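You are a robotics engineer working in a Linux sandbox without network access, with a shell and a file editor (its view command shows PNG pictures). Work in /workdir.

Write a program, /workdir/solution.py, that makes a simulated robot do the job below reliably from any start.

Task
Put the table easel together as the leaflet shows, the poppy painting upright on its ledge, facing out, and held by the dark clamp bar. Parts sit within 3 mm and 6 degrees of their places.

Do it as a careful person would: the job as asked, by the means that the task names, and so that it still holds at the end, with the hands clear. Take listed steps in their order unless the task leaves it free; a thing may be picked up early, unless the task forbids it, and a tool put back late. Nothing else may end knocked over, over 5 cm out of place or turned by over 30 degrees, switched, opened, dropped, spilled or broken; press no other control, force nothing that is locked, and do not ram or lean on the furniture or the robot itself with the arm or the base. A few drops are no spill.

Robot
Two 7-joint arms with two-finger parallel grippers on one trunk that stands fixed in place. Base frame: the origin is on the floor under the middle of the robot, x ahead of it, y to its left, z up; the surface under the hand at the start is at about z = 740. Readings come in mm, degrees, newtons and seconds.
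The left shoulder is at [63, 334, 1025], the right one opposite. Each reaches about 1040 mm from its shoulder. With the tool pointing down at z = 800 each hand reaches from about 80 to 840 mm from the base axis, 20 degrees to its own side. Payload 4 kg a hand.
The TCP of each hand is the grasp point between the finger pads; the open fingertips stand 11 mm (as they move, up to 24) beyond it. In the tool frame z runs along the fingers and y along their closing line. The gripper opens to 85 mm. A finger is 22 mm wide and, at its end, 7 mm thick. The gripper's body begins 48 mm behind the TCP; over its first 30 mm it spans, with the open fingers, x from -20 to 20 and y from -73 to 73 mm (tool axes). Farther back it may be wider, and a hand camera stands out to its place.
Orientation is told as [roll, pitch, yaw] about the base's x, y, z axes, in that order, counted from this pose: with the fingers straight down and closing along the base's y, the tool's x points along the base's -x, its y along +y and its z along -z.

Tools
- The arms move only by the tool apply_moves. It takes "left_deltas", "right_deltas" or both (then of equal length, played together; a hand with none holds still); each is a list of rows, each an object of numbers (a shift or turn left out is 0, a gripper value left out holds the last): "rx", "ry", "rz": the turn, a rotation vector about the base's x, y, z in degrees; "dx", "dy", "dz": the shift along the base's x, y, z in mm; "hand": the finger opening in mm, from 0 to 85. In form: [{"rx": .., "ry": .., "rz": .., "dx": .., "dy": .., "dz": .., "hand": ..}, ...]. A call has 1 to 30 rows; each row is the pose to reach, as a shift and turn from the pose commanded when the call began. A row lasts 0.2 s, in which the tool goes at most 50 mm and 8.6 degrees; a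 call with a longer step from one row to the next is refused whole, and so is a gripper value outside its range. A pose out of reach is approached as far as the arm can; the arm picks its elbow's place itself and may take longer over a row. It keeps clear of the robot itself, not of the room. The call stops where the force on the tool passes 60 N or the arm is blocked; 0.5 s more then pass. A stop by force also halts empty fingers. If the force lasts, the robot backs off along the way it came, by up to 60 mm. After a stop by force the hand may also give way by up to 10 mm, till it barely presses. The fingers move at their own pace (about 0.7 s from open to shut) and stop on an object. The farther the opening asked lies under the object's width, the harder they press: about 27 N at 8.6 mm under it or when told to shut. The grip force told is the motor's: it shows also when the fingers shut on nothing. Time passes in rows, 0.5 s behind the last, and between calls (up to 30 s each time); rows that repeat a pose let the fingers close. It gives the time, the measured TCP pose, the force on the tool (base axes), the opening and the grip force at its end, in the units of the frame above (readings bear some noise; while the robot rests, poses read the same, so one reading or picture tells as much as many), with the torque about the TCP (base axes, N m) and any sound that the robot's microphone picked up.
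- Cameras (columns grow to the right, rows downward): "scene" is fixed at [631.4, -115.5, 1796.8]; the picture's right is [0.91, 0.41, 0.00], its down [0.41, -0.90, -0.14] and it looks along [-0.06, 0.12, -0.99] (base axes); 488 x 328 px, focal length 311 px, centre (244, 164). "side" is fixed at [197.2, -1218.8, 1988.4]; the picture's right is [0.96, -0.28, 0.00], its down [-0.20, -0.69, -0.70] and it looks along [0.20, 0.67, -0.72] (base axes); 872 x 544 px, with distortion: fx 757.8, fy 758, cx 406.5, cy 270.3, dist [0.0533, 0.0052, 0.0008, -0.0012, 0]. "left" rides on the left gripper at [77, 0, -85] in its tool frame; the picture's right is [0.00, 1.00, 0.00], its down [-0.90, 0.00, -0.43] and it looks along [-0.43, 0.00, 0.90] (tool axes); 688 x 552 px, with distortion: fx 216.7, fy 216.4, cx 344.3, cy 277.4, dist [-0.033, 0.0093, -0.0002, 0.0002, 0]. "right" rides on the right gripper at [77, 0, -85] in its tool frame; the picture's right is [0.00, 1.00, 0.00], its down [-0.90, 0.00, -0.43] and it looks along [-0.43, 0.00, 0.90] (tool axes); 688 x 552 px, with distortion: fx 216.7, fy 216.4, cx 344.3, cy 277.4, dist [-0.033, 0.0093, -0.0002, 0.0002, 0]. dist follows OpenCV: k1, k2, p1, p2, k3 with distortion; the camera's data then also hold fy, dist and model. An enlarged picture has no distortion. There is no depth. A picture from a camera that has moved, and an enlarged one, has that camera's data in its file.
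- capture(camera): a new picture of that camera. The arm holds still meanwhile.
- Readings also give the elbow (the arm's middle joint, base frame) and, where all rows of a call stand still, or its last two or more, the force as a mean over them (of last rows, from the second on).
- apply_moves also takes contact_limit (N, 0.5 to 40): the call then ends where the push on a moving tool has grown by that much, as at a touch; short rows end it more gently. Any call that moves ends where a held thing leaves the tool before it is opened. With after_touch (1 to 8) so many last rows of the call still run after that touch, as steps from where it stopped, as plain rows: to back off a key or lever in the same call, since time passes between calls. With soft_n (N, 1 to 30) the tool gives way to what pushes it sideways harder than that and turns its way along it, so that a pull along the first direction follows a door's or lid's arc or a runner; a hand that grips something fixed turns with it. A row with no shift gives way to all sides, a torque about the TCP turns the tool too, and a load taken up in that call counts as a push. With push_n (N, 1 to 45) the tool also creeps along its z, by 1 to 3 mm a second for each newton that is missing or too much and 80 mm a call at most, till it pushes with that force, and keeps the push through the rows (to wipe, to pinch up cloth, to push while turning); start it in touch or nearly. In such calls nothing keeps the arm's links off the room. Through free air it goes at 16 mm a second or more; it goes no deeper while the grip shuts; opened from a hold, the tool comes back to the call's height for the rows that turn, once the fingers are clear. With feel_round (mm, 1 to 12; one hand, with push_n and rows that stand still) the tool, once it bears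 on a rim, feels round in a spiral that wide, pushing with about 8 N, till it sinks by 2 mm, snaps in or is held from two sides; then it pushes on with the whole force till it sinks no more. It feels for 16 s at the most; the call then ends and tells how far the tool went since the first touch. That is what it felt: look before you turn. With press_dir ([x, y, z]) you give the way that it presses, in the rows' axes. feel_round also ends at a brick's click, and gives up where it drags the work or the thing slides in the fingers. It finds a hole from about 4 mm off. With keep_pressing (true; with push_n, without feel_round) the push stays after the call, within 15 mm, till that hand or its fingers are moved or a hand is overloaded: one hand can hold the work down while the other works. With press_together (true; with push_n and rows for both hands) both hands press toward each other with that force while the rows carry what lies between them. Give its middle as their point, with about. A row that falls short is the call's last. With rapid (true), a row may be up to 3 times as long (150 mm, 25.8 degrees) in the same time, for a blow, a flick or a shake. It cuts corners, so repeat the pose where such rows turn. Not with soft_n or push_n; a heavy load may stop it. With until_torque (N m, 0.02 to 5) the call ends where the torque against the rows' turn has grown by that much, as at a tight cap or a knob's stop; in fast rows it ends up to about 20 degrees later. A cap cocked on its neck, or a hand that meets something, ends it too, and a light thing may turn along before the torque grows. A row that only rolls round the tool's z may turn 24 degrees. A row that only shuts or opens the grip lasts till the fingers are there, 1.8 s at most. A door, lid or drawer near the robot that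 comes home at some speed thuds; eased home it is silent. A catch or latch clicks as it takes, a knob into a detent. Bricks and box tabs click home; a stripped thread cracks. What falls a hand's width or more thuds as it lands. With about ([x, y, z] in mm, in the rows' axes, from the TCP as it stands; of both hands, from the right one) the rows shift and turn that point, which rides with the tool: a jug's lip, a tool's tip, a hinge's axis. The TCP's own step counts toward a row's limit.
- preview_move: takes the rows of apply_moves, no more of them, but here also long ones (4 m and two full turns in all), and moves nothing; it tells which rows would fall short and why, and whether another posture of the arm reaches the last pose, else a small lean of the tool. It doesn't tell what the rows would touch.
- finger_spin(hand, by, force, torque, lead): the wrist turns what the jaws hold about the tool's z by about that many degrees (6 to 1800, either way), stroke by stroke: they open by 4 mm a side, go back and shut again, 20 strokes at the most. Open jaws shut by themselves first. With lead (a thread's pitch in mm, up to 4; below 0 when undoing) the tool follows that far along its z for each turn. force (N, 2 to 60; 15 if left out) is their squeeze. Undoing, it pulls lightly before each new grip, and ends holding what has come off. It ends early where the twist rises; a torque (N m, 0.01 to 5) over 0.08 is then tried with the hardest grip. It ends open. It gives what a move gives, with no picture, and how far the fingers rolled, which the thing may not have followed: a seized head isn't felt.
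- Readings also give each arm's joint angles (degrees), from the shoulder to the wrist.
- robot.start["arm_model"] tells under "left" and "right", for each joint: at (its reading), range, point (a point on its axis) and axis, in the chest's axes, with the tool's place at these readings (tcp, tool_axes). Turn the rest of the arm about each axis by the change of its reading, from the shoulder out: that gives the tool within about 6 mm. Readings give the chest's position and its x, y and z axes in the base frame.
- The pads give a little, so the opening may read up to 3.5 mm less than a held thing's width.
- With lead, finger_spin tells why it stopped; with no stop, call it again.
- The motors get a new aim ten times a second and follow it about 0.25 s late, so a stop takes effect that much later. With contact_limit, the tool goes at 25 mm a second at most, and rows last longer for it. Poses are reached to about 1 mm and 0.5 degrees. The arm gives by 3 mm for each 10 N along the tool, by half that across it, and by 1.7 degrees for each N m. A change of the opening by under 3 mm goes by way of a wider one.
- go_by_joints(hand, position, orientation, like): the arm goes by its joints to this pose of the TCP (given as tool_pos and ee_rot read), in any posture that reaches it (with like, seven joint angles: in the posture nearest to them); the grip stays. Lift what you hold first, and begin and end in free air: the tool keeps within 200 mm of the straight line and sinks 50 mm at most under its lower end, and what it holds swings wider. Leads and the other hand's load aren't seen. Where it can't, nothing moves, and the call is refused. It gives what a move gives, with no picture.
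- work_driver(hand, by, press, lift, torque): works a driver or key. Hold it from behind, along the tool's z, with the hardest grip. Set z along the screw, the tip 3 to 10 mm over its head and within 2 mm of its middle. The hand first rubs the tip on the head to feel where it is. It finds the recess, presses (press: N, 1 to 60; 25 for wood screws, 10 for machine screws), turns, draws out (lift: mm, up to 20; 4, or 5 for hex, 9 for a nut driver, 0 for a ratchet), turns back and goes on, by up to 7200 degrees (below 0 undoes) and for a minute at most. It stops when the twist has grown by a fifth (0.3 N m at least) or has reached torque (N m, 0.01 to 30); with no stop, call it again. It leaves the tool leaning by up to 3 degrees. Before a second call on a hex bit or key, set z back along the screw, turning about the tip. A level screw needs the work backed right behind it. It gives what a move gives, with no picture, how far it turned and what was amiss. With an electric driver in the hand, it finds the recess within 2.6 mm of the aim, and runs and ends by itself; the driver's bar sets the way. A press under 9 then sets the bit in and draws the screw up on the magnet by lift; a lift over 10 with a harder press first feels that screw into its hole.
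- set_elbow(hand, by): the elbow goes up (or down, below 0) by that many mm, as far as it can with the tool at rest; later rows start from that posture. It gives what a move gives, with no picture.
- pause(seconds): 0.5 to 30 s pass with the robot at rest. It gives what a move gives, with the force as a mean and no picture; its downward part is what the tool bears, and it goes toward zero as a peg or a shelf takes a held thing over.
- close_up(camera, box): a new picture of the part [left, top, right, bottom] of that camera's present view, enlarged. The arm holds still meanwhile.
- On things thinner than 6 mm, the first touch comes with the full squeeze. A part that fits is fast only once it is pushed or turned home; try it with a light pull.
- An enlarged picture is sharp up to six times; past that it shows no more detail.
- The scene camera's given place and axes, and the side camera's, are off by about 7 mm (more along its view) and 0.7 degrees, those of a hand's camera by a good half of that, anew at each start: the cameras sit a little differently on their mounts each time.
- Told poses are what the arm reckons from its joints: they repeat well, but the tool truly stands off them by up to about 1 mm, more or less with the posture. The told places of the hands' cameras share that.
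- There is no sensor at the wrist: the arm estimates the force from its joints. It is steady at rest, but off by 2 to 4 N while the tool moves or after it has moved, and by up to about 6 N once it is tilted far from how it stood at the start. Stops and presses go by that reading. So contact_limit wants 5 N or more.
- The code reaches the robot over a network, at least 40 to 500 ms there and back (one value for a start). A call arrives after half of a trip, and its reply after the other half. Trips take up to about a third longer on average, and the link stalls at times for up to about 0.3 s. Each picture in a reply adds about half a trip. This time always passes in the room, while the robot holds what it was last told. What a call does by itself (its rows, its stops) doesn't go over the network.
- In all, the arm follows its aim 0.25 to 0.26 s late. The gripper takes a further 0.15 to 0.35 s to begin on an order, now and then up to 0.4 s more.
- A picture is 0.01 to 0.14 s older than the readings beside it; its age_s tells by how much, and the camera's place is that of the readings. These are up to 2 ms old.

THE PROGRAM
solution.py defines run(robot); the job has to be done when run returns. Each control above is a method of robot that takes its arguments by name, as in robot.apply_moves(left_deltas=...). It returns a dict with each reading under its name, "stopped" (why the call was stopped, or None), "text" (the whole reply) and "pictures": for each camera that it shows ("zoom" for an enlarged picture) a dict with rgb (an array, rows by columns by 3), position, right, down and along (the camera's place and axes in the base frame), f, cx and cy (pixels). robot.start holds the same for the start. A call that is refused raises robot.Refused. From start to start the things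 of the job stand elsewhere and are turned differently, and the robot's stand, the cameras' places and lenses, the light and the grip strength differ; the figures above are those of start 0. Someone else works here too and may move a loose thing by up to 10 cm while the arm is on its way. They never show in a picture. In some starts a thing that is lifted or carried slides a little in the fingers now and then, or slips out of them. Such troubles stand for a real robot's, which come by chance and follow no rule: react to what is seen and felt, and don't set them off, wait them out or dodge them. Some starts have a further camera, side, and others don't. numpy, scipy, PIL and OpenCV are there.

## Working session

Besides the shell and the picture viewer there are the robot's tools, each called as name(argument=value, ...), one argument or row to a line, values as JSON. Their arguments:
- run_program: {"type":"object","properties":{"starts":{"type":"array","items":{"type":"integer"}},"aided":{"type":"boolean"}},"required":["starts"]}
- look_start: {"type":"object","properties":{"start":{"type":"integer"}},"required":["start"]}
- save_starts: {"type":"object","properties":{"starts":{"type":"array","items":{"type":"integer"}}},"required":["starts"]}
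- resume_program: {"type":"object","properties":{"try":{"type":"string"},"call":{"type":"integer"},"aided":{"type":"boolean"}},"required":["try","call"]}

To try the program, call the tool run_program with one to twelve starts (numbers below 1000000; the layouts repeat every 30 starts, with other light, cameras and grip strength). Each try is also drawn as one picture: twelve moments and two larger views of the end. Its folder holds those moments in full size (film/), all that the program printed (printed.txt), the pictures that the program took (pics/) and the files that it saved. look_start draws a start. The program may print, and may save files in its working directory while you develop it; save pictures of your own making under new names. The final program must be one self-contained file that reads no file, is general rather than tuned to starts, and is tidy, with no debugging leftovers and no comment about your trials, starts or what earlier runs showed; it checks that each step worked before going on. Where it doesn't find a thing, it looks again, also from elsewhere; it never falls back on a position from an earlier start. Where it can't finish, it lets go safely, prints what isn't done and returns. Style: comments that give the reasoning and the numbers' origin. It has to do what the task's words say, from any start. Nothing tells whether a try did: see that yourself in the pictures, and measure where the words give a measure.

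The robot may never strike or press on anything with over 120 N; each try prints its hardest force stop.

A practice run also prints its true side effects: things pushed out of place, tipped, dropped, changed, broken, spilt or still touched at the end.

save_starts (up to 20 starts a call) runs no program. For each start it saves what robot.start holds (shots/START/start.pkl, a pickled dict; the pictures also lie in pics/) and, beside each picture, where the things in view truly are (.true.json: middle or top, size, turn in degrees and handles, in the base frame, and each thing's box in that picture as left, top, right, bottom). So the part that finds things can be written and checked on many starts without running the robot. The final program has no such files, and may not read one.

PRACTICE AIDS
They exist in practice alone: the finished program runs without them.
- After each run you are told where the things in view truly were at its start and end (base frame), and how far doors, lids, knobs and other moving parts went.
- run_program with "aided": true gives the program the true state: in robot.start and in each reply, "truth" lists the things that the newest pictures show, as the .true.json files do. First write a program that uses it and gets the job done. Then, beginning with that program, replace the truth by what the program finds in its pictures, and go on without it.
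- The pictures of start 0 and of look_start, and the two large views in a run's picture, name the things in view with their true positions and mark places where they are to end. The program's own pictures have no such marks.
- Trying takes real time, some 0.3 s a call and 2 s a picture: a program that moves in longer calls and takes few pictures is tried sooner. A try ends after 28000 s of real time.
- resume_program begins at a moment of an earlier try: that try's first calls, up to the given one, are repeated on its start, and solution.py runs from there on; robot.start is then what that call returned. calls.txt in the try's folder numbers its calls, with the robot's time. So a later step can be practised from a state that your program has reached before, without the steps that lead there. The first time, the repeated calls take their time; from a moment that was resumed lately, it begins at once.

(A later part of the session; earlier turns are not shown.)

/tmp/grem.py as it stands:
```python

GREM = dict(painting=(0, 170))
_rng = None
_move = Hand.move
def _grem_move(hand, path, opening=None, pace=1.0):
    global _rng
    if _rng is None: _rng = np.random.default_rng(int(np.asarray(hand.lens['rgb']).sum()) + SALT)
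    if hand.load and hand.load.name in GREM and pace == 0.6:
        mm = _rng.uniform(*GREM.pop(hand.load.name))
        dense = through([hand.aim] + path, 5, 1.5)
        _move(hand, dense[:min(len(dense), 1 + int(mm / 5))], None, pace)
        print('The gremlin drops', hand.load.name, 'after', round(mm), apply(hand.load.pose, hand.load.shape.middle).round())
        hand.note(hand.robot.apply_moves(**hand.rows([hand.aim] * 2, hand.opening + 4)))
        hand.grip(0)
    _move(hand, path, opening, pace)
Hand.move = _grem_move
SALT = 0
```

```bash
cd /workdir && cat src/i_handling.py
```

```text
# ---------------------------------------------------------------------------
# Taking parts up and setting them down
# ---------------------------------------------------------------------------

LIFT = 45.0  # mm straight up, clear of the other parts
BACK = shift(z=-60)  # along the tool, to just before a grasp
SCOOP_OPENING = 38  # mm: the upper fingertip passes 6 mm or more over a flat painting


def at_most(count, items):
    return list(itertools.islice(items, count))


def finger_room(obstacles, opening, *poses):
    return min(room([(hand_shape(opening), np.eye(4))], T, obstacles, 5) for T in poses)


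def way_in(obstacles, T, width):
    """The widest opening with which the fingers get round a part to the pose T, and their room; or None."""
    shut = finger_room(obstacles, width, T)
    for spare in (14, 9, 5) if shut > 0.5 else ():
        opened = finger_room(obstacles, width + spare, T, T @ shift(z=-20))
        if opened > 0.5:
            return width + spare, min(shut, opened)
    return None


def roomy_opening(obstacles, shape, P, grasp):
    """The opening for that grasp on a part at P, if the hand can also draw back and lift there; else None."""
    opening, _ = way_in(obstacles, P @ grasp, width_in(shape, grasp)) or (None, None)
    if opening and finger_room(obstacles, opening, P @ grasp @ BACK, shift(z=LIFT) @ P @ grasp) > 4:
        return opening
    return None


class Handling(Survey):
    def nearer_hand(self, step):
        return self.hands[int((step.side or (inv(self.base.pose) @ step.part.pose)[1, 3]) > 0)]

    def leeway(self, shape, P):
        """How much of the leaflet's room, which is a cautious guess, a part that lies at P shows to be free."""
        farthest = apply(inv(self.board.pose) @ P, shape.corners)[:, 0].max()
        return max(0, farthest + 25 - LEAFLET.corners[:, 0].min())

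    def holds(self, hand, step):
        """Lists of ways to take the step's part that are clear here and on the way in: its pose, grasp, opening."""
        part = step.part
        obstacles = self.obstacles(hand, [part])
        poses = [part.pose] if step.engaged() else step.alike()
        for grasps in step.grasps(hand.side):
            options = []
            for (rank, grasp), P in itertools.product(enumerate(grasps), poses):
                width = width_in(part.shape, grasp)
                entry = (P @ grasp)[2, 2] < -0.55 and way_in(obstacles, P @ grasp, width)
                if entry:
                    way = [step.short_of_seat(mm) @ grasp for mm in np.linspace(0, step.depth + step.hover, 4)]
                    there = min(finger_room(obstacles, width, *way), finger_room(obstacles, width + 10, way[0]))
                    opening, here = entry
                    if there > 0.3:
                        options.append((min(here, 2) + there / 2 + opening / 6 - rank / 10, P, grasp, opening))
            if options:
                yield [option[1:] for option in sorted(options, key=lambda option: -option[0])[:5]]

    def look_close(self, hand, step, P):
        """Brings the pose of the step's part, about to be taken at P, up to date: someone may have moved it."""
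        part = step.part
        views = [self.view(hand, apply(P, part.shape.corners), 15)]
        seen = locate(views, Guess(part.shape, P, doubt(P, 0.7, 0.5, 2), part.shape.middle), self.things([part]))
        DEV.show('pick')  #DEV
        DEV.compare(part, seen, 'pick')  #DEV
        if seen.support < SEEN:
            self.lose(part)
            raise Setback("it no longer lies where it was seen")
        part.pose = seen.pose
        if not step.engaged():
            part.pose = min([step.lying(), *step.alike()], key=lambda Q: sum(apart(P, Q)))

    def seize(self, hand, step, grasp):
        """Shuts the fingers on the step's part, and lifts it clear if it is loose."""
        part, width = step.part, width_in(step.part.shape, grasp)
        hand.grip(0)
        if not min(width, 14) - 2.5 < hand.opening < width + 2.5:  # no wooden part is thinner where it may be held
            raise Setback(f"the fingers shut to {hand.opening:.0f} mm, not {width}")
        hand.load, hand.hold, hand.width = part, inv(grasp), hand.opening
        if not step.engaged():
            part.origin = hand.aim @ hand.hold
            hand.move([shift(z=LIFT) @ hand.aim], pace=0.3)

    def take(self, hand, step, P, grasp, opening):
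        """From just before the grasp: looks, goes in by feel and takes hold."""
        self.look_close(hand, step, P)
        T = step.part.pose @ grasp
        hand.move([T @ shift(z=-45)], opening)
        if not hand.feel_to(T):
            raise Setback("the fingers met something on their way")
        self.seize(hand, step, grasp)

    def lay(self, hand, P):
        """Sets the held part down by feel and lets go."""
        T = P @ inv(hand.hold)
        if self.travel(hand, [[shift(z=LIFT) @ T, T]]) is None:
            raise Setback("there is no way to set it down")
        hand.feel_to(T)
        self.withdraw(hand)

    def free_places(self, shape, P, up, obstacles):
        """Where on the board a part at P could rest with that axis up, at best close by on what bears it now."""
        if upper_axis(P) @ up:
            for mm, angle in [(0, 0), *itertools.product((12, 20, 35), range(0, 360, 45))]:
                Q = shift(*apply(turn(z=angle), mm * X)) @ P
                if self.over_board(apply(Q, shape.middle)) and 0.5 < room([(shape, Q)], shift(z=3), obstacles) < 6:
                    yield Q
        flat = turn(*onto(P[:3, :3] @ up, Z)) @ pose(P[:3, :3]) @ shift(*-shape.middle)
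        height = -apply(flat, shape.corners)[:, 2].min()
        spots = apply(self.board.pose, [(x, y, height) for x in range(-120, 121, 30) for y in range(-360, 361, 30)])
        margins = box(-7, 7, -7, 7, 2, 2)[::2]
        for spot in sorted(spots, key=lambda spot: np.linalg.norm(spot - apply(P, shape.middle))):
            Q = shift(*spot) @ flat
            raised = apply(shift(z=8) @ inv(self.board.pose) @ Q, shape.cloud)
            borne = raised[BOARD.distance(raised) < 0.5]
            if len(borne) and np.ptp(borne[:, 1]) > 100:  # it bridges two battens
                Q = shift(z=8) @ Q
            if all(room([(shape, Q)], shift(*margin), obstacles) > 1.5 for margin in margins):
                yield Q

    def passing_holds(self, hand, step, new_up):
        """Clear grasps within reach, each with its opening, by which the part can be set down with that axis up."""
        shape, P, obstacles = step.part.shape, step.lying(), self.obstacles(hand, [step.part])
        for row in passing_grasps(shape, upper_axis(P), new_up):
            holds = ((grasp, roomy_opening(obstacles, shape, P, grasp)) for grasp in row
                     if finger_room([(shape, P)], width_in(shape, grasp) + 8, P @ grasp) > 3)
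            for grasp, opening in at_most(1, (hold for hold in holds if hold[1])):
                if hand.chain.manages([P @ grasp @ BACK, P @ grasp, shift(z=2 * LIFT) @ P @ grasp]):
                    yield grasp, opening

    def handy(self, hand, step, P):
        """Whether the hand, or the step's own, could go on with the part if that lay at P or 4 mm short of there."""
        part, now = step.part, step.part.pose
        hand = self.nearer_hand(step) if step.side else hand
        part.pose = shift(*4 * unit((now - P)[:2, 3])) @ P
        handy = (any(any(self.passing_holds(hand, step, new_up)) for new_up in step.next_up())
                 or any(hand.chain.manages(path) for Q, grasp, _ in next(self.holds(hand, step), [])[:2]
                        for path in self.errands(hand, part, Q, grasp, step.lead_in() + [step.seat()])))
        part.pose = now
        return handy

    def errands(self, hand, part, P, grasp, goals):
        """The tool's clear paths, either way round, to take a part at P and bring it through the goal poses."""
        T, way = P @ grasp, [Q @ grasp for Q in goals]
        movers = [(hand_shape(width_in(part.shape, grasp)), np.eye(4)), (part.shape, inv(grasp))]
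        for long_way in (False, True):
            carry = self.route(hand, movers, shift(z=LIFT) @ T, way[0], self.obstacles(hand, [part]), long_way)
            if carry:
                yield [T @ BACK, T, *carry, *way, way[-1] @ BACK]

    def set_down_anew(self, hand, step, new_up):
        """Holds the step's part wherever it is free, and lays it where it is handier. Gives whether it did."""
        part, shape, start = step.part, step.part.shape, step.lying()
        obstacles, middle = self.obstacles(hand, [part]), shift(*apply(start, shape.middle))
        holds = at_most(4, self.passing_holds(hand, step, new_up))
        # Tipped and turned by half a turn, the part needs only a roll of the wrist.
        for yaw in () if not holds else (0, 180, 90, -90) if new_up @ upper_axis(start) else (180, 90, -90, 0):
            places = self.free_places(shape, middle @ turn(z=yaw) @ inv(middle) @ start, new_up, obstacles)
            options = ((P, [hold for hold in holds if roomy_opening(obstacles, shape, P, hold[0])])
                       for P in at_most(60, places) if sum(apart(start, P)) > 10 + 30 * part.asides)
            options = at_most(3, ((P, usable) for P, usable in options if usable and self.handy(hand, step, P)))
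            plans = [(path, P, *hold) for P, usable in options for hold in usable
                     for path in self.errands(hand, part, start, hold[0], [shift(z=LIFT) @ P, P])]
            k = self.travel(hand, [plan[0] for plan in plans], holds[0][1])
            log('aside', new_up, yaw, len(holds), len(options), k, k is not None and gap(start, plans[k][1]))  #DEV
            if k is not None:
                _, P, *hold = plans[k]
                self.take(hand, step, start, *hold)
                self.lay(hand, P)
                part.asides += 1
                return True
        return False

    def tip_over(self, hand, step):
        return any(self.set_down_anew(hand, step, new_up) for new_up in step.next_up())

    def set_aside(self, hand, step):
        return self.set_down_anew(hand, step, upper_axis(step.lying()))

    def scoop_paths(self, hand, step, edge, depth, slope):
        """The tool's clear paths that get a finger under that edge of the flat painting, lift it and carry it."""
        part, obstacles = step.part, self.obstacles(hand, [step.part])
        E, grasp = part.pose @ edge, edge @ shift(z=depth - fingertip(10))
        up, tilt = np.sign(E[2, 1]), max(0, slope + np.degrees(np.arcsin(E[2, 2])))
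        # It goes in 3 mm too far, so that the edge surely bears on the lower pad.
        before, under = (E @ shift(0, -5 * up, mm) @ turn(x=up * tilt)
                         @ shift(0, up * SCOOP_OPENING / 2, depth - fingertip(SCOOP_OPENING)) for mm in (-depth - 7, 3))
        above = shift(z=LIFT) @ before
        lifted = shift(z=np.ptp(PAINTING.corners @ edge[:3, 2]) * (E - under)[2, 2]) @ under
        if (finger_room(obstacles, SCOOP_OPENING, before, under) > -0.5  # it may brush the board
                and finger_room(obstacles, SCOOP_OPENING, above, lifted) > 4
                and finger_room(obstacles, 20, step.seat() @ grasp) > 0.3
                and hand.chain.manages([above, before, under, lifted], 2 * EASY)):
            for errand in self.errands(hand, part, lifted @ inv(grasp), grasp, step.lead_in() + [step.seat()]):
                yield [above, before, under] + errand[1:], grasp

    def scoop(self, hand, step):
        """Takes up the painting if it has fallen flat: it is too wide for the fingers to span. Gives whether it did.

        Sloping by 35 degrees, the lower fingertip is 6 mm high: it fits under an edge that a batten, or the
        board's rim, lifts by 8 mm. Pinched there, the painting swings into line with the fingers as they rise.
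        """
        if step.part is not self.painting or not upper_axis(step.part.pose) @ X:
            return False
        for depth in (15, 10, 7, 5, 3.5):
            plans = [plan for slope, edge in itertools.product((35, 45), step.edges())
                     for plan in self.scoop_paths(hand, step, edge, depth, slope)]
            k = self.travel(hand, [path for path, _ in plans], SCOOP_OPENING)
            log('scoop', hand.name, depth, len(plans), k, k is not None and (plans[k][1][:3, 3], plans[k][0][2][:3, 2]))  #DEV
            if k is not None:
                (_, before, under, lifted, *_), grasp = plans[k]
                self.lose(step.part)  # if this fails, it won't lie as it did
                if not hand.feel_to(before) or hand.play(between(before, under, 4, 2)):
                    raise Setback("the fingers met something on their way")
                hand.grip(0)
                hand.move([lifted], pace=0.2)
                self.seize(hand, step, grasp)
                return True
        return False

    def fetch(self, hand, step):
        """Takes the step's part by a grasp with which the arm can do the whole step. Gives whether it did."""
        def paths(P, grasp, _):
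            if step.engaged():
                return [[P @ grasp @ BACK, P @ grasp, step.seat() @ grasp]]
            return self.errands(hand, step.part, P, grasp, step.lead_in() + [step.seat()])

        for holds in self.holds(hand, step) if step.side in (None, hand.side) else ():
            plans = [(path, hold) for hold in holds for path in paths(*hold)]
            k = self.travel(hand, [path for path, _ in plans], holds[0][2])
            log('grasp', step.title, len(holds), len(plans), k)  #DEV
            if k is not None:
                self.take(hand, step, *plans[k][1])
                return True
        return False

    def pick(self, step):
        """Takes the step's part with the nearer hand, or else the other. Gives the hand that has it."""
        hands = [self.nearer_hand(step), self.other(self.nearer_hand(step))]
        attempts = list(itertools.product(hands, sorted({0, self.leeway(step.part.shape, step.part.pose)})))
        for means in [self.fetch] if step.engaged() else [self.fetch, self.scoop, self.tip_over, self.set_aside]:
            for hand, self.leaflet_back in attempts:
                self.park(self.other(hand))
                if means(hand, step):
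                    if hand.load:
                        return hand
                    raise Setback("it had to be set down otherwise first")
        raise Setback("there is no way to take it")

    def withdraw(self, hand):
        """Lets go of what the fingers are shut on, and backs away if their tips are near anything."""
        hand.load = None
        if hand.reading("gripper_force") > 5 or hand.opening < 3:
            hand.grip(min(85, hand.opening + 10))
        tips = Shape([box(-11, 11, -hand.opening / 2 - 7, hand.opening / 2 + 7, -20, 5)], spacing=5)
        if room([(tips, np.eye(4))], hand.pads, self.obstacles(hand)) < 20:
            hand.move([hand.aim @ BACK], pace=0.4)
```

```bash
cd /workdir && cat src/j_work.py
```

```text
# ---------------------------------------------------------------------------
# Fitting parts, checking them, and getting over setbacks
# ---------------------------------------------------------------------------

TRIES = 10  # at one step
# How a part may have slid between the pads (tool axes): turned about their closing line, and shifted.
SLIDES = np.array([shift(x, 0, z) @ turned for turned in (turn(y=angle) for angle in range(-30, 31))
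                   for x in range(-8, 9, 2) for z in range(-6, 15, 2)])


def shows_poppies(view, T):
    """Whether the front of a painting at T has blooms, redder than its canvas, above its middle. Its back is plain."""
    y, z = np.meshgrid(np.arange(-70, 71, 2), np.arange(25, 106, 2))
    rgb = view.colours(view.project(apply(T, np.dstack([np.full(y.shape, -5), y, z])))[0])
    redness = (rgb[..., 0] - rgb[..., 1]) / (rgb[..., 0] + rgb[..., 1] + 20)
    blooms = redness > np.median(redness) + 0.06
    log('poppies', blooms.mean(), z[blooms].mean() if blooms.any() else None)  #DEV
    return blooms.mean() > 0.02 and z[blooms].mean() > PAINTING.middle[2]


class Work(Handling):
    def standing(self, parts):
        """What is known of the base, and of the given parts in it, before another look at them."""
        guesses = {self.base: Guess(BASE, self.base.pose, [2, 2, 0.1, *LEVEL, 1], BASE.middle)}
        for step in [step for step in self.steps if step.part in parts]:
            if step.part.shape is POST:
                # It has 0.3 mm of play in its socket, and stands upright until the ledge's weight tips it forward.
                guesses[step.part] = Guess(POST, step.seat(), [0.25, 0.25, 0.4, 0.15, 0.6, 1], np.zeros(3), True)
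            else:
                guesses[step.part] = Guess(step.part.shape, step.part.pose, [1.5] * 6, np.zeros(3), True)
        return guesses

    def in_fingers(self, hand, T):
        """What is known of a held part: it can slide between the pads, and turn about their closing line."""
        pads = inv(T) @ hand.pads
        closing = np.abs(pads[:3, 1]) > 0.7
        return Guess(hand.load.shape, T, np.r_[np.where(closing, 1, 4), np.where(closing, 5, 1)], pads[:3, 3])

    def make_out(self, views, guesses):
        """Fits parts (each with its guess) all at once, so that the cameras' errors cancel between them.

        Notes their poses. Gives whether each is there, leaving out those of which too little shows to tell.
        """
        def merit(sightings):
            return np.mean([seen.support for seen in sightings if seen.samples > 20] or [0])

        sightings = fit(views, list(guesses.values()), self.things(guesses), 4)
        if merit(sightings) < SURE:
            others = [fit(views, list(guesses.values()), self.things(guesses), reach) for reach in (1, 16)]
            sightings = max([sightings] + [each for each in others if merit(each) > merit(sightings) + 0.02], key=merit)
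        DEV.show('measure')  #DEV
        there = {}
        for part, seen in zip(guesses, sightings):
            DEV.compare(part, seen, f'  moved {gap(guesses[part].pose, seen.pose)}')  #DEV
            if seen.samples > (20 if seen.support > SEEN else 100):
                there[part] = seen.support > SEEN
            if there.get(part, True):
                part.pose = seen.pose
                if part.fitted:
                    part.place = inv(sightings[0].pose) @ part.pose
        return there

    def make_out_on(self, views, step, guess, candidates):
        """Finds the step's part, at its guess or a candidate pose, and what carries it. Gives what isn't there."""
        seen = locate(views, guess, self.things([step.part]), candidates)
        there = self.make_out(views, {**self.standing(step.carriers), step.part: guess._replace(pose=seen.pose)})
        return [part for part in [step.part, *step.carriers] if not there.get(part, part is not step.part)]

    def measure(self, hand, step, watchers):
        """Finds the held part and what it is to go on in the same pictures."""
        part, expected = hand.load, hand.at @ hand.hold
        views = [self.view(each, step.mouths(), 35) for each in watchers]
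        views.append(self.view(watchers[-1], np.vstack([step.mouths(), apply(expected, part.shape.corners)]), 70))
        slid = hand.pads @ SLIDES @ inv(hand.pads) @ expected
        for each in self.make_out_on(views, step, self.in_fingers(hand, expected), slid):
            raise Setback(f"the {each.name} isn't to be seen where it should be")
        log('  rel', gap(step.seat(), part.pose))  #DEV
        hand.hold = inv(hand.at) @ part.pose

    def steady(self, hand):
        """Holds the base by the foot on the hand's side: pushed sideways, it slides at 2 N."""
        foot = self.base.pose @ shift(y=101 * hand.side) @ turn(z=90)
        obstacles = self.obstacles(hand)
        grips = [foot @ pinch(0, 58 * end, 12, end, tilt, 22) for end in (1, -1) for tilt in (25, 15)]
        grips = [T for T in grips if finger_room(obstacles, 45, T) > 4]
        k = self.travel(hand, [[T @ shift(z=-50), T] for T in grips], 45)
        if k is None:
            return False
        if not hand.feel_to(grips[k]):
            raise Setback("the steadying hand met something")
        hand.grip(0)
        return True

    def watch(self, hand, step):
        """Brings the other hand to where it sees the joint. Gives the hands whose cameras do."""
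        other = self.other(hand)
        sights = [(azimuth, elevation) for round_by, elevation in step.sights
                  for azimuth in (180 + round_by * hand.side, -round_by * hand.side)]
        if step.part.shape is PEG and self.steady(other):
            return [hand, other]
        return [hand, other] if self.face(other, step.mouths().mean(0) + (0, 0, 10), sights, 220) else [hand]

    def ease_in(self, hand, step, rim, watchers):
        """Brings the part past an edge that it meets rim mm short of its seat. Gives the aim's allowance.

        The base slides under the least drag, so a part that bears on the edge is lifted, looked at
        again and tried a little to the side. Going 4.5 mm too far presses with 7 N or so.
        """
        way = step.direction()
        across = np.array([self.base.pose[:3, 0], np.cross(way, self.base.pose[:3, 0])])
        # Friction leaves the arm some tenths of a mm off its aim, alike in like moves.
        allowance = gap(hand.at @ hand.hold, hand.aim @ hand.hold)
        for k, aside in enumerate(step.asides):
            allowance[:3] -= allowance[:3] @ way * way
            aside = np.r_[aside @ across, 0, 0, 0]
            hand.play([moved(step.short_of_seat(rim + mm), allowance + aside) @ inv(hand.hold)
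                       for mm in (4, 2, 0.5, -1, -2.5, -4.5, -4.5)])
            miss = gap(step.short_of_seat(rim), hand.at @ hand.hold)
            log('  peck', k, aside[:3], miss)  #DEV
            if miss[:3] @ way > 1.8:
                return allowance + aside
            allowance -= 0.4 * (miss - aside)
            hand.play([shift(*(-mm * way)) @ hand.aim for mm in (4, 9, 9)])
            if k % 5 == 1:
                self.measure(hand, step, watchers)
        raise Setback("it catches on an edge")

    def insert(self, hand, step, watchers):
        allowance = np.zeros(6)
        for rim in [rim for rim in step.rims if rim < step.to_go() + 2]:
            if step.to_go() > rim + 8:
                hand.feel_to(moved(step.short_of_seat(rim + 4), allowance) @ inv(hand.hold))
            allowance = self.ease_in(hand, step, rim, watchers)
        hand.feel_to(moved(step.short_of_seat(-1), allowance) @ inv(hand.hold))
        hand.press(step.direction(), step.push)

    def inspect(self, step, views):
        """Looks for the step's part, let go, in its place or on the way there, and notes whether it is home."""
        part = step.part
        way = [step.short_of_seat(mm) @ turn(x=roll) for mm in np.arange(0, step.depth, 2) for roll in range(-4, 5)]
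        if part in self.make_out_on(views, step, Guess(part.shape, step.seat(), [2] * 6, np.zeros(3)), way):
            part.pose = None
        elif step.seated():
            part.place = inv(self.base.pose) @ part.pose
        log('INSPECT', step.title, DEV.rec.n, part.pose is not None and (gap(step.seat(), part.pose), step.seated()))  #DEV
        self.settle()

    def check_easel(self, current=None):
        """Looks the easel over from both sides of its front: what has been fitted, and the current step's part.

        Gives the steps that are amiss and can't be done again, because later parts cover theirs.
        """
        whole = apply(self.base.pose, box(-60, 40, -112, 112, 0, FOOT_Z + TIP_Z))
        views = []
        for hand in [hand for hand in self.hands if not hand.load]:
            self.park(self.other(hand))
            for rounds in ((60, 70, 80), (30, 0, -30)):
                sights = [(180 - round_by * hand.side, elevation) for elevation in (25, 35, 50) for round_by in rounds]
                if self.face(hand, whole.mean(0), sights, 320, (90, -90, 0), 25):
                    views.append(self.view(hand, whole, 20))
        seen = locate(views, self.standing([])[self.base], self.things([self.base]))
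        if seen.support < SEEN:
            self.lose(self.base)
            raise Setback("the easel isn't to be seen where it stood")
        self.base.pose = seen.pose
        self.settle()
        if current:
            self.inspect(current, views)
        done = [step for step in self.steps if step.part.fitted]
        there = self.make_out(views, self.standing([step.part for step in done]))
        log('CHECK', [(step.title, there.get(step.part), bool(step.seated()), round(float(step.to_go()), 1), round(float(step.off(0)[0]), 1)) for step in done])  #DEV
        if there.get(self.painting):
            there[self.painting] = any(shows_poppies(view, self.painting.pose) for view in views)
        amiss = [step for step in done if step.part in there and not (there[step.part] and step.seated())]
        while amiss and (amiss[-1] is done.pop() or not self.ledge.fitted):
            part = amiss.pop().part
            part.place = None
            if not there[part]:
                self.lose(part)
        self.settle()
        return amiss

    def find_front(self, hand):
        """The painting's shape is alike in four poses: a look at its face tells which it is in.

        Face down, it is taken to have fallen from upright by the shortest way.
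        """
        middle = shift(*PAINTING.middle)
        poses = [self.painting.pose @ middle @ half @ inv(middle) for half in HALF_TURNS]
        for P in sorted(poses, key=lambda P: (P[2, 0] > 0.5, apart(P, self.base.pose)[1])):
            if P[2, 0] > 0.5:
                self.painting.pose = P
                return
            ahead = 180 if P[2, 0] < -0.9 else np.degrees(np.arctan2(-P[1, 0], -P[0, 0]))
            sights = [(ahead + round_by, elevation) for elevation in (45, 55, 70) for round_by in (0, 30, -30)]
            if self.face(hand, apply(P, PAINTING.middle), sights, 260):
                view = self.view(hand, apply(P, PAINTING.corners), 20)
                seen = locate([view], Guess(PAINTING, P, [1] * 6, PAINTING.middle), self.things([self.painting]))
                DEV.show('front')  #DEV
                DEV.compare(self.painting, seen, 'front')  #DEV
                if seen.support < SEEN:
                    break
                if shows_poppies(view, seen.pose):
                    self.painting.pose = seen.pose
                    return
        self.lose(self.painting)
        raise Setback("its poppies aren't to be seen")

    def put_in(self, step):
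        part = step.part
        if not step.known():
            self.find_missing(self.focus, [(90, 62), (-90, 62)])  # from the sides this time
        if not step.known():
            raise Impasse(f"the {step.title if part.pose is None else 'base'} isn't to be found")
        hand = next((each for each in self.hands if each.load is part), None)
        if hand is None:
            self.free_hands(keep=False)
            if part is self.painting and not step.engaged():
                self.find_front(self.nearer_hand(step))
            hand = self.pick(step)
        self.park(self.other(hand))
        engaged = step.engaged()

        def way():
            return [T @ inv(hand.hold) for T in step.lead_in() + [step.short_of_seat(mm) for mm in (step.depth, 5)]]

        if not engaged and self.travel(hand, [way()]) is None:
            raise Setback("there is no way to its place")
        self.leaflet_back = 0
        watchers = self.watch(hand, step)
        self.measure(hand, step, watchers)
        if not engaged:
            if finger_room(self.obstacles(hand), round(hand.opening), *way()) < 0:
                self.free_hands(keep=False)
                raise Setback("it has slid too far in the fingers")
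            hand.move([step.short_of_seat(step.depth + 6) @ inv(hand.hold)], pace=0.2)
            self.measure(hand, step, watchers)
        self.insert(hand, step, watchers)
        self.measure(hand, step, watchers)
        if not step.engaged():
            raise Setback("it didn't go in")
        for each in watchers:
            self.withdraw(each)
        places = np.vstack([apply(T, part.shape.corners) for T in (step.seat(), part.pose)])
        self.focus = places.mean(0)
        self.inspect(step, [self.view(each, places, 60) for each in watchers])
        if not part.fitted:
            raise Setback("it isn't home")

    def free_hands(self, keep):
        """Backs the hands off. A part that is still held loose is put back where it came from, unless it is kept."""
        for hand in sorted(self.hands, key=lambda hand: hand.load is not None):
            step = next((step for step in self.steps if step.part is hand.load), None)
            if hand.has_lost_load():
                self.withdraw(hand)
                self.lose(step.part)
            elif step is None or step.engaged():
                self.withdraw(hand)
            else:
                inside = step.depth + step.hover - step.to_go() if step.known() else 0
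                if inside > 5 and step.off(step.to_go())[0] < 30:
                    hand.move([shift(*-inside * step.direction()) @ hand.at], pace=0.2)
                if not keep:
                    self.park(self.other(hand))
                    self.leaflet_back = self.leeway(step.part.shape, step.part.origin)
                    self.lay(hand, step.part.origin)

    def recover(self, step, keep):
        """Finds out anew how things stand: in the easel if the trouble was there, and on the table."""
        part = step.part
        self.free_hands(keep)
        where = self.focus if part.pose is None else apply(part.pose, part.shape.middle)
        if self.base.pose is not None and where is not None and not part.fitted:
            if np.linalg.norm((where - self.base.pose[:3, 3])[:2]) < 105:
                self.check_easel(None if any(hand.load for hand in self.hands) else step)
        if self.base.pose is None or not (part.fitted or step.engaged()):
            self.find_missing(where)

    def assemble(self):
        """Works through the steps. Gives those that the last check finds amiss."""
        self.survey()
        setbacks, unsure = collections.Counter(), False
        while True:
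            waiting = [step for step in self.steps if not step.part.fitted]
            step = (waiting or self.steps[-1:])[0]
            try:
                if unsure:
                    self.recover(step, keep=setbacks[step] % 2)  # every other time with a new grasp
                elif waiting:
                    self.put_in(step)
                else:
                    amiss = self.check_easel()
                    if all(step.part.fitted for step in self.steps):
                        return amiss
                unsure = False
            except (Setback, self.robot.Refused) as trouble:
                print(f"The {step.title}: {trouble}.")
                setbacks[step] += 1
                unsure = True
                if setbacks[step] == TRIES:
                    raise Impasse(f"{TRIES} tries at the {step.title} came to nothing") from trouble

    def stand_back(self):
        """Lets go of everything and takes the hands away, as far as each can."""
        with contextlib.suppress(Setback, self.robot.Refused):
            self.free_hands(keep=False)
        for hand in self.hands:
            with contextlib.suppress(Setback, self.robot.Refused):
                self.park(hand)


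def run(robot):
    work = Work(robot)
    try:
        amiss = ", ".join(step.title for step in work.assemble())
        print(f"Not seen in place at the end: {amiss}." if amiss else "The easel is together and has been checked.")
    except (Impasse, Setback, robot.Refused) as trouble:
        undone = [step.title for step in work.steps if not step.part.fitted] or ["the last check"]
        print(f"Not done: {', '.join(undone)} ({trouble}).")
    finally:
        work.stand_back()
```

```bash
cd /workdir && cat src/e_hand.py src/dev_rec.py tools/build.py tools/grem.py
```

```text
# ---------------------------------------------------------------------------
# One arm: moves in absolute poses, its fingers and its camera
# ---------------------------------------------------------------------------


class Setback(Exception):
    """A step didn't work out; it may be tried again."""


class Impasse(Exception):
    """There is no use in trying on."""


class Hand:
    def __init__(self, robot, readings, name):
        self.robot, self.readings, self.name = robot, readings, name
        self.side = 1 if name == "left" else -1
        chest = pose(np.array(readings["chest axes"]).T, readings["chest position"])
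        self.chain = Chain(readings["arm_model"][name], chest)
        self.lens = readings["pictures"][name]
        self.mount = MOUNT
        self.aim = self.at  # the commanded pose, from which a call's rows count
        self.trail = []  # the way by which it last travelled
        self.load = None  # the part in the fingers
        self.hold = None  # its pose in the tool frame
        self.width = None  # what the fingers shut to on it

    def reading(self, key):
        return np.array(self.readings[f"{self.name}_{key}"], float)

    @property
    def at(self):
        axes = Rotation.from_euler("xyz", self.reading("ee_rot"), degrees=True).as_matrix()
        return pose(axes, self.reading("tool_pos")) @ DOWN

    @property
    def opening(self):
        return float(self.reading("opening"))

    @property
    def shape(self):
        return hand_shape(int(np.clip(round(self.opening), 0, 85)))

    @property
    def joints(self):
        return self.reading("joint angles")[None]

    @property
    def pads(self):
        """The tool's pose, moved to where the fingertips bear on a part."""
        return self.at @ shift(z=fingertip(self.opening) - 5)

    def has_lost_load(self):
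        return self.load is not None and self.opening < self.width - 4  # the pads give by up to 3.5 mm

    def note(self, reply):
        self.readings.update(reply)
        if self.load:
            self.load.pose = self.at @ self.hold

    def movers(self):
        return [(self.shape, np.eye(4))] + ([(self.load.shape, self.hold)] if self.load else [])

    def rows(self, poses, opening=None):
        rows, before = [], np.zeros(3)
        for T in poses:
            row = gap(self.aim, T)
            # Past half a turn the rotation vector has to go on growing, not flip.
            row[3:] = before = min(row[3:], row[3:] - 360 * unit(row[3:]), key=lambda r: np.linalg.norm(r - before))
            rows.append(dict(zip(("dx", "dy", "dz", "rx", "ry", "rz"), row.tolist())))
            if opening is not None:
                rows[-1]["hand"] = float(opening)
        return {f"{self.name}_deltas": rows}

    def reaches(self, path):
        """Asks the robot, which also knows where its trunk and its other arm are."""
        turns = [B for A, B in zip(path, path[1:]) if sum(apart(A, B)) > 0.1] + path[-1:]
        return "fall short" not in self.robot.preview_move(**self.rows(turns[:30]))["text"]

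    def play(self, poses, opening=None, **options):
        """Runs through the poses, one a row if that isn't too long. Gives why it was stopped, or None."""
        poses = through([self.aim] + poses, 48, 8.3)  # a row may be 50 mm and 8.6 degrees long, a call 30 rows
        for first in range(0, len(poses), 30):
            batch = poses[first:first + 30]
            reply = self.robot.apply_moves(**self.rows(batch, opening), **options)
            self.note(reply)
            self.aim = self.at if reply["stopped"] else batch[-1]
            if self.has_lost_load():
                raise Setback("it slipped out of the fingers")
            if reply["stopped"]:
                return reply["stopped"]
        return None

    def move(self, path, opening=None, pace=1.0):
        """Through free air along the path, easing off and in so that the arm is at rest afterwards."""
        dense = [self.aim] + through([self.aim] + path, 4.6 * pace, 0.8 * pace)  # tenths of a row
        last, marks = len(dense) - 1, [0]
        while marks[-1] < last:
            marks.append(marks[-1] + max(1, min(10, marks[-1] + 3, (last - marks[-1] + 1) // 2)))
        stopped = self.play([dense[i] for i in marks[1:] + [last]], opening)
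        dist, angle = apart(self.at, path[-1])
        # 12 N is twice what the force reading may be off by.
        if stopped or dist > 8 or angle > 3 or np.linalg.norm(self.reading("contact_force")) > 12 and dist > 1.5:
            self.play([self.at] * 2)  # so as not to bear on whatever is in the way
            self.aim = self.at
            raise Setback(f"the {self.name} arm fell short")
        if dist > 1.5 or angle > 1:  # poses are reached better than this: a sudden stop has put the aim off
            self.aim = self.at
            self.play(path[-1:] * 2)

    def feel(self, goal, newtons, step=5.0):
        """Goes slowly until the push has grown by so much. Gives why it was stopped, or None."""
        return self.play(between(self.aim, goal, step, 1.0) + [goal], contact_limit=newtons)

    def feel_to(self, goal):
        """Gives whether it got there. The force reading alone may stop it, so it sets off up to three times."""
        for _ in range(3):
            if not self.feel(goal, 10):
                break
        return apart(self.at, goal)[0] < 2.5  # held up by 10 N, the arm would be 3 mm short

    def press(self, direction, newtons):
        """Pushes with up to that force, then eases off. Against a stop the arm yields 0.6 mm a newton."""
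        if not self.feel(shift(*(0.7 * newtons * direction)) @ self.aim, max(5, newtons), 2.0):
            self.play([shift(*(gap(self.aim, self.at)[:3] @ direction * direction)) @ self.aim])

    def grip(self, opening):
        self.play([self.aim] * 3, opening)

    def change_posture(self, goal, angles):
        orientation = Rotation.from_matrix((goal @ DOWN)[:3, :3]).as_euler("xyz", degrees=True)
        try:
            self.note(self.robot.go_by_joints(hand=self.name, position=goal[:3, 3].tolist(),
                                              orientation=orientation.tolist(), like=angles.tolist()))
        except self.robot.Refused:
            return False
        self.aim = self.at
        return True

    def picture(self, points):
        """An enlarged picture that frames the points, six times at most: past that it shows no more."""
        local = apply(inv(self.at @ self.mount), points)
        flat = np.clip(local[:, :2] / np.maximum(local[:, 2:], 1), -1.7, 1.7)
        k1, k2 = self.lens.get("dist", (0, 0))[:2]
        r2 = (flat ** 2).sum(1, keepdims=True)
        size = np.array(self.lens["rgb"].shape[1::-1])
        pixels = flat * (1 + k1 * r2 + k2 * r2 ** 2) * self.lens["f"] + (self.lens["cx"], self.lens["cy"])
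        low, high = np.clip(pixels.min(0), 0, size), np.clip(pixels.max(0), 0, size)
        half = size / 2 * np.clip(((high - low) / size).max(), 1 / 6, 0.9)
        middle = np.clip((low + high) / 2, half, size - half)
        frame = np.r_[middle - half, middle + half].round().astype(int).tolist()
        return self.robot.close_up(camera=self.name, box=frame)["pictures"]["zoom"]


def viewpoint(eye, azimuth, elevation, roll):
    """The tool pose that has the camera at eye and points down from that azimuth and elevation.

    With no roll the camera is on the hand's underside, or on the azimuth's side of an upright hand.
    """
    return shift(*eye) @ turn(z=azimuth - 180) @ turn(y=elevation - 90) @ DOWN @ turn(z=roll) @ shift(*-MOUNT[:3, 3])


import pickle, time, os, sys, traceback
np.set_printoptions(precision=2, suppress=True, linewidth=220)
class DEV:
    draw = None
    last = None
    @staticmethod
    def fitted(views, guesses, others, sightings, H):
        DEV.last = (views, guesses, others, sightings, H, [v.camera for v in views], [v.jitter for v in views])
    @staticmethod
    def show(tag):
        if DEV.draw: DEV.draw(tag)
    @staticmethod
    def compare(part, seen=None, tag=''):
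        if part.pose is None: print(tag, part.name, 'NOT FOUND'); return
        T = seen.pose if seen else part.pose
        c = apply(T, part.shape.middle)
        cands = [t for t in (DEV.rec.truth or []) if t['name'].endswith(part.name)]
        t = min(cands, key=lambda t: np.linalg.norm(c - t['centre']), default=None)
        print(tag, part.name, c, rotvec(T[:3, :3]), seen and (round(float(seen.support), 2), int(seen.samples)), 'err', t and c - t['centre'])
    @staticmethod
    def scene(views, bench):
        if DEV.draw:
            DEV.last = (views, [Guess(s, T, 0, 0) for s, T in bench.things()], [], [Sighting(T, 0, 0) for s, T in bench.things()], None, [v.camera for v in views], None)
            DEV.draw('scene')
def log(*a, **k): print(*a, **k)
class Rec:
    def __init__(s, robot, old=None):
        s.robot = robot; s.Refused = robot.Refused; s.old = old
        s.start = old['calls'][0][2] if old else robot.start
        s.n = 0; s.states = {}; s.state = old['state'] if old else None; s.h = 'left'
        if RESUME and not old:
            s.state = pickle.load(open(RESUME[0] + '/states.pkl', 'rb'))[RESUME[1]]
            s.start = {**s.state['start'], **{k: v for k, v in s.start.items() if k not in ('pictures', 'arm_model')}}
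        if s.state: s.n = s.state['n']; s.states[s.n] = s.state
        s.calls = [('start', {}, s.start)]; s.truth = s.start.get('truth')
        DEV.rec = s
    def __getattr__(s, name):
        def call(**kw):
            if s.old:
                if len(s.calls) >= len(s.old['calls']): raise SystemExit('log ends')
                n0, kw0, r = s.old['calls'][len(s.calls)]
                if n0 != name: raise SystemExit(f'replay differs at {s.n+1}: {n0} / {name}')
            else:
                try: r = getattr(s.robot, name)(**kw)
                except s.Refused as e: r = str(e)
            s.calls.append((name, kw, r))
            if isinstance(r, str): print('   REFUSED', name, r); raise s.Refused(r)
            s.n += 1
            s.truth = r.get('truth') or s.truth
            if 'fall short' in r.get('text', '') and name == 'preview_move': print('   PREVIEW', r['text'][:200])
            if 'clock' in r:
                h = kw.get('hand') or ('left' if 'left_deltas' in kw else 'right' if 'right_deltas' in kw else s.h); s.h = h
                extra = [l for l in r['text'].split('\n') if not l.startswith(('left_', 'right_', 'chest', 'clock', 'left joints', 'right joints'))]
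                print(f'   #{s.n} t={r["clock"]} {h[0]}', name[:5], r[h+'_tool_pos'], r[h+'_ee_rot'], 'F', r[h+'_contact_force'], 'o', r[h+'_opening'], r[h+'_gripper_force'], 'J', [int(a) for a in r[h+'_joint angles']], {k: v for k, v in kw.items() if k in ('contact_limit', 'push_n', 'soft_n')} or '', *extra)
            return r
        return call
def _checkpoint(w):
    start = {**DEV.rec.start, **w.hands[0].readings, 'pictures': {k: DEV.rec.start['pictures'][k] for k in ('left', 'right')}}
    DEV.rec.states[DEV.rec.n] = dict(n=DEV.rec.n, start=start, parts=[(None if p.pose is None else p.pose.copy(), p.place) for p in w.parts],
        hands=[(h.mount, h.aim, h.load and w.parts.index(h.load), h.hold) for h in w.hands])
    print('CHECKPOINT', DEV.rec.n, 'cpu', round(time.process_time()))
_survey, _put_in = Work.survey, Work.put_in
def _dev_survey(w):
    st = DEV.rec.state
    if not st:
        _survey(w); _checkpoint(w); return
    for p, (T, f) in zip(w.parts, st['parts']): p.pose, p.place = T, (f if np.ndim(f) else inv(st["parts"][1][0]) @ T if f else None)
    for h, (m, a, l, hold) in zip(w.hands, st['hands']): h.mount, h.aim, h.load, h.hold = m, a, l and w.parts[l], hold
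def _dev_put_in(w, step, **k):
    _put_in(w, step, **k); _checkpoint(w)
    if STOP and step.title.startswith(STOP): raise SystemExit
Work.survey, Work.put_in = _dev_survey, _dev_put_in
_recover, _pick = Work.recover, Work.pick
def _dev_recover(w, *a, **k):
    _recover(w, *a, **k); _checkpoint(w)
def _dev_pick(w, step):
    try: return _pick(w, step)
    except Setback as e:
        if 'no way to take' in str(e) and hasattr(DEV.rec, 'calls'):
            DEV.noway = getattr(DEV, 'noway', 0) + 1
            if DEV.noway > 1: raise SystemExit('The end: no way to take it')
        raise
Work.recover, Work.pick = _dev_recover, _dev_pick
_run = run
def run(robot):
    offline = 'offline' in vars(type(robot))
    rec = Rec(robot, robot.offline if offline else None)
    t0 = time.time()
    real = sys.stdout
    if not offline: sys.stdout = open('dev.txt', 'w')
    try: _run(rec)
    except SystemExit as e: print(e)
    except Exception: traceback.print_exc(file=sys.stdout)
    finally:
        print('cpu', round(time.process_time()), 'real', round(time.time() - t0))
        if not offline:
            for name, data in (('log.pkl', dict(calls=rec.calls, state=rec.state)), ('states.pkl', rec.states)):
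                with open(name, 'wb') as f: pickle.dump(data, f)
            sys.stdout.close(); sys.stdout = real
            print(''.join(l for l in open('dev.txt') if l.startswith(('The ', 'cpu', 'Not', 'Trace')))[-500:])
import sys,glob,re,os
# [STOP=title] build.py [final | dev [run call]]
src=''.join(open(f).read() for f in sorted(glob.glob('/workdir/src/[a-z]_*.py')))
if len(sys.argv)>1 and sys.argv[1]=='final':
    src=''.join(l for l in src.splitlines(True) if '#DEV' not in l).rstrip()+'\n'
else:
    res=(glob.glob(f'/workdir/runs/{sys.argv[2]}*')[0],int(sys.argv[3])) if len(sys.argv)>3 else None
    if os.environ.get('EXTRA'): src+=open(os.environ['EXTRA']).read().replace('GREM_NAMES',os.environ.get('GREM','{}'))
    src+=f'\nRESUME={res!r}\nSTOP={os.environ.get("STOP")!r}\n'+open('/workdir/src/dev_rec.py').read()
if __name__=='__main__':
    compile(src,'solution.py','exec'); open('/workdir/solution.py','w').write(src)

GREM = GREM_NAMES
_rng, _dropped = None, set()
_move = Hand.move
def _grem_move(hand, path, opening=None, pace=1.0):
    global _rng
    if _rng is None: _rng = np.random.default_rng(int(np.asarray(hand.lens['rgb']).sum()))
    if hand.load and hand.load.name in GREM and pace == 0.6 and id(hand.load) not in _dropped:
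        _dropped.add(id(hand.load))
        if _rng.random() < GREM[hand.load.name]:
            dense = through([hand.aim] + path, 5, 1.5)
            f = 0.8 * _rng.random() ** 2
            _move(hand, dense[:1 + int(f * len(dense))], None, pace)
            print('The gremlin drops', hand.load.name, round(f, 2), apply(hand.load.pose, hand.load.shape.middle).round())
            hand.note(hand.robot.apply_moves(**hand.rows([hand.aim] * 2, hand.opening + 6)))
            hand.grip(0)
    _move(hand, path, opening, pace)
Hand.move = _grem_move
```

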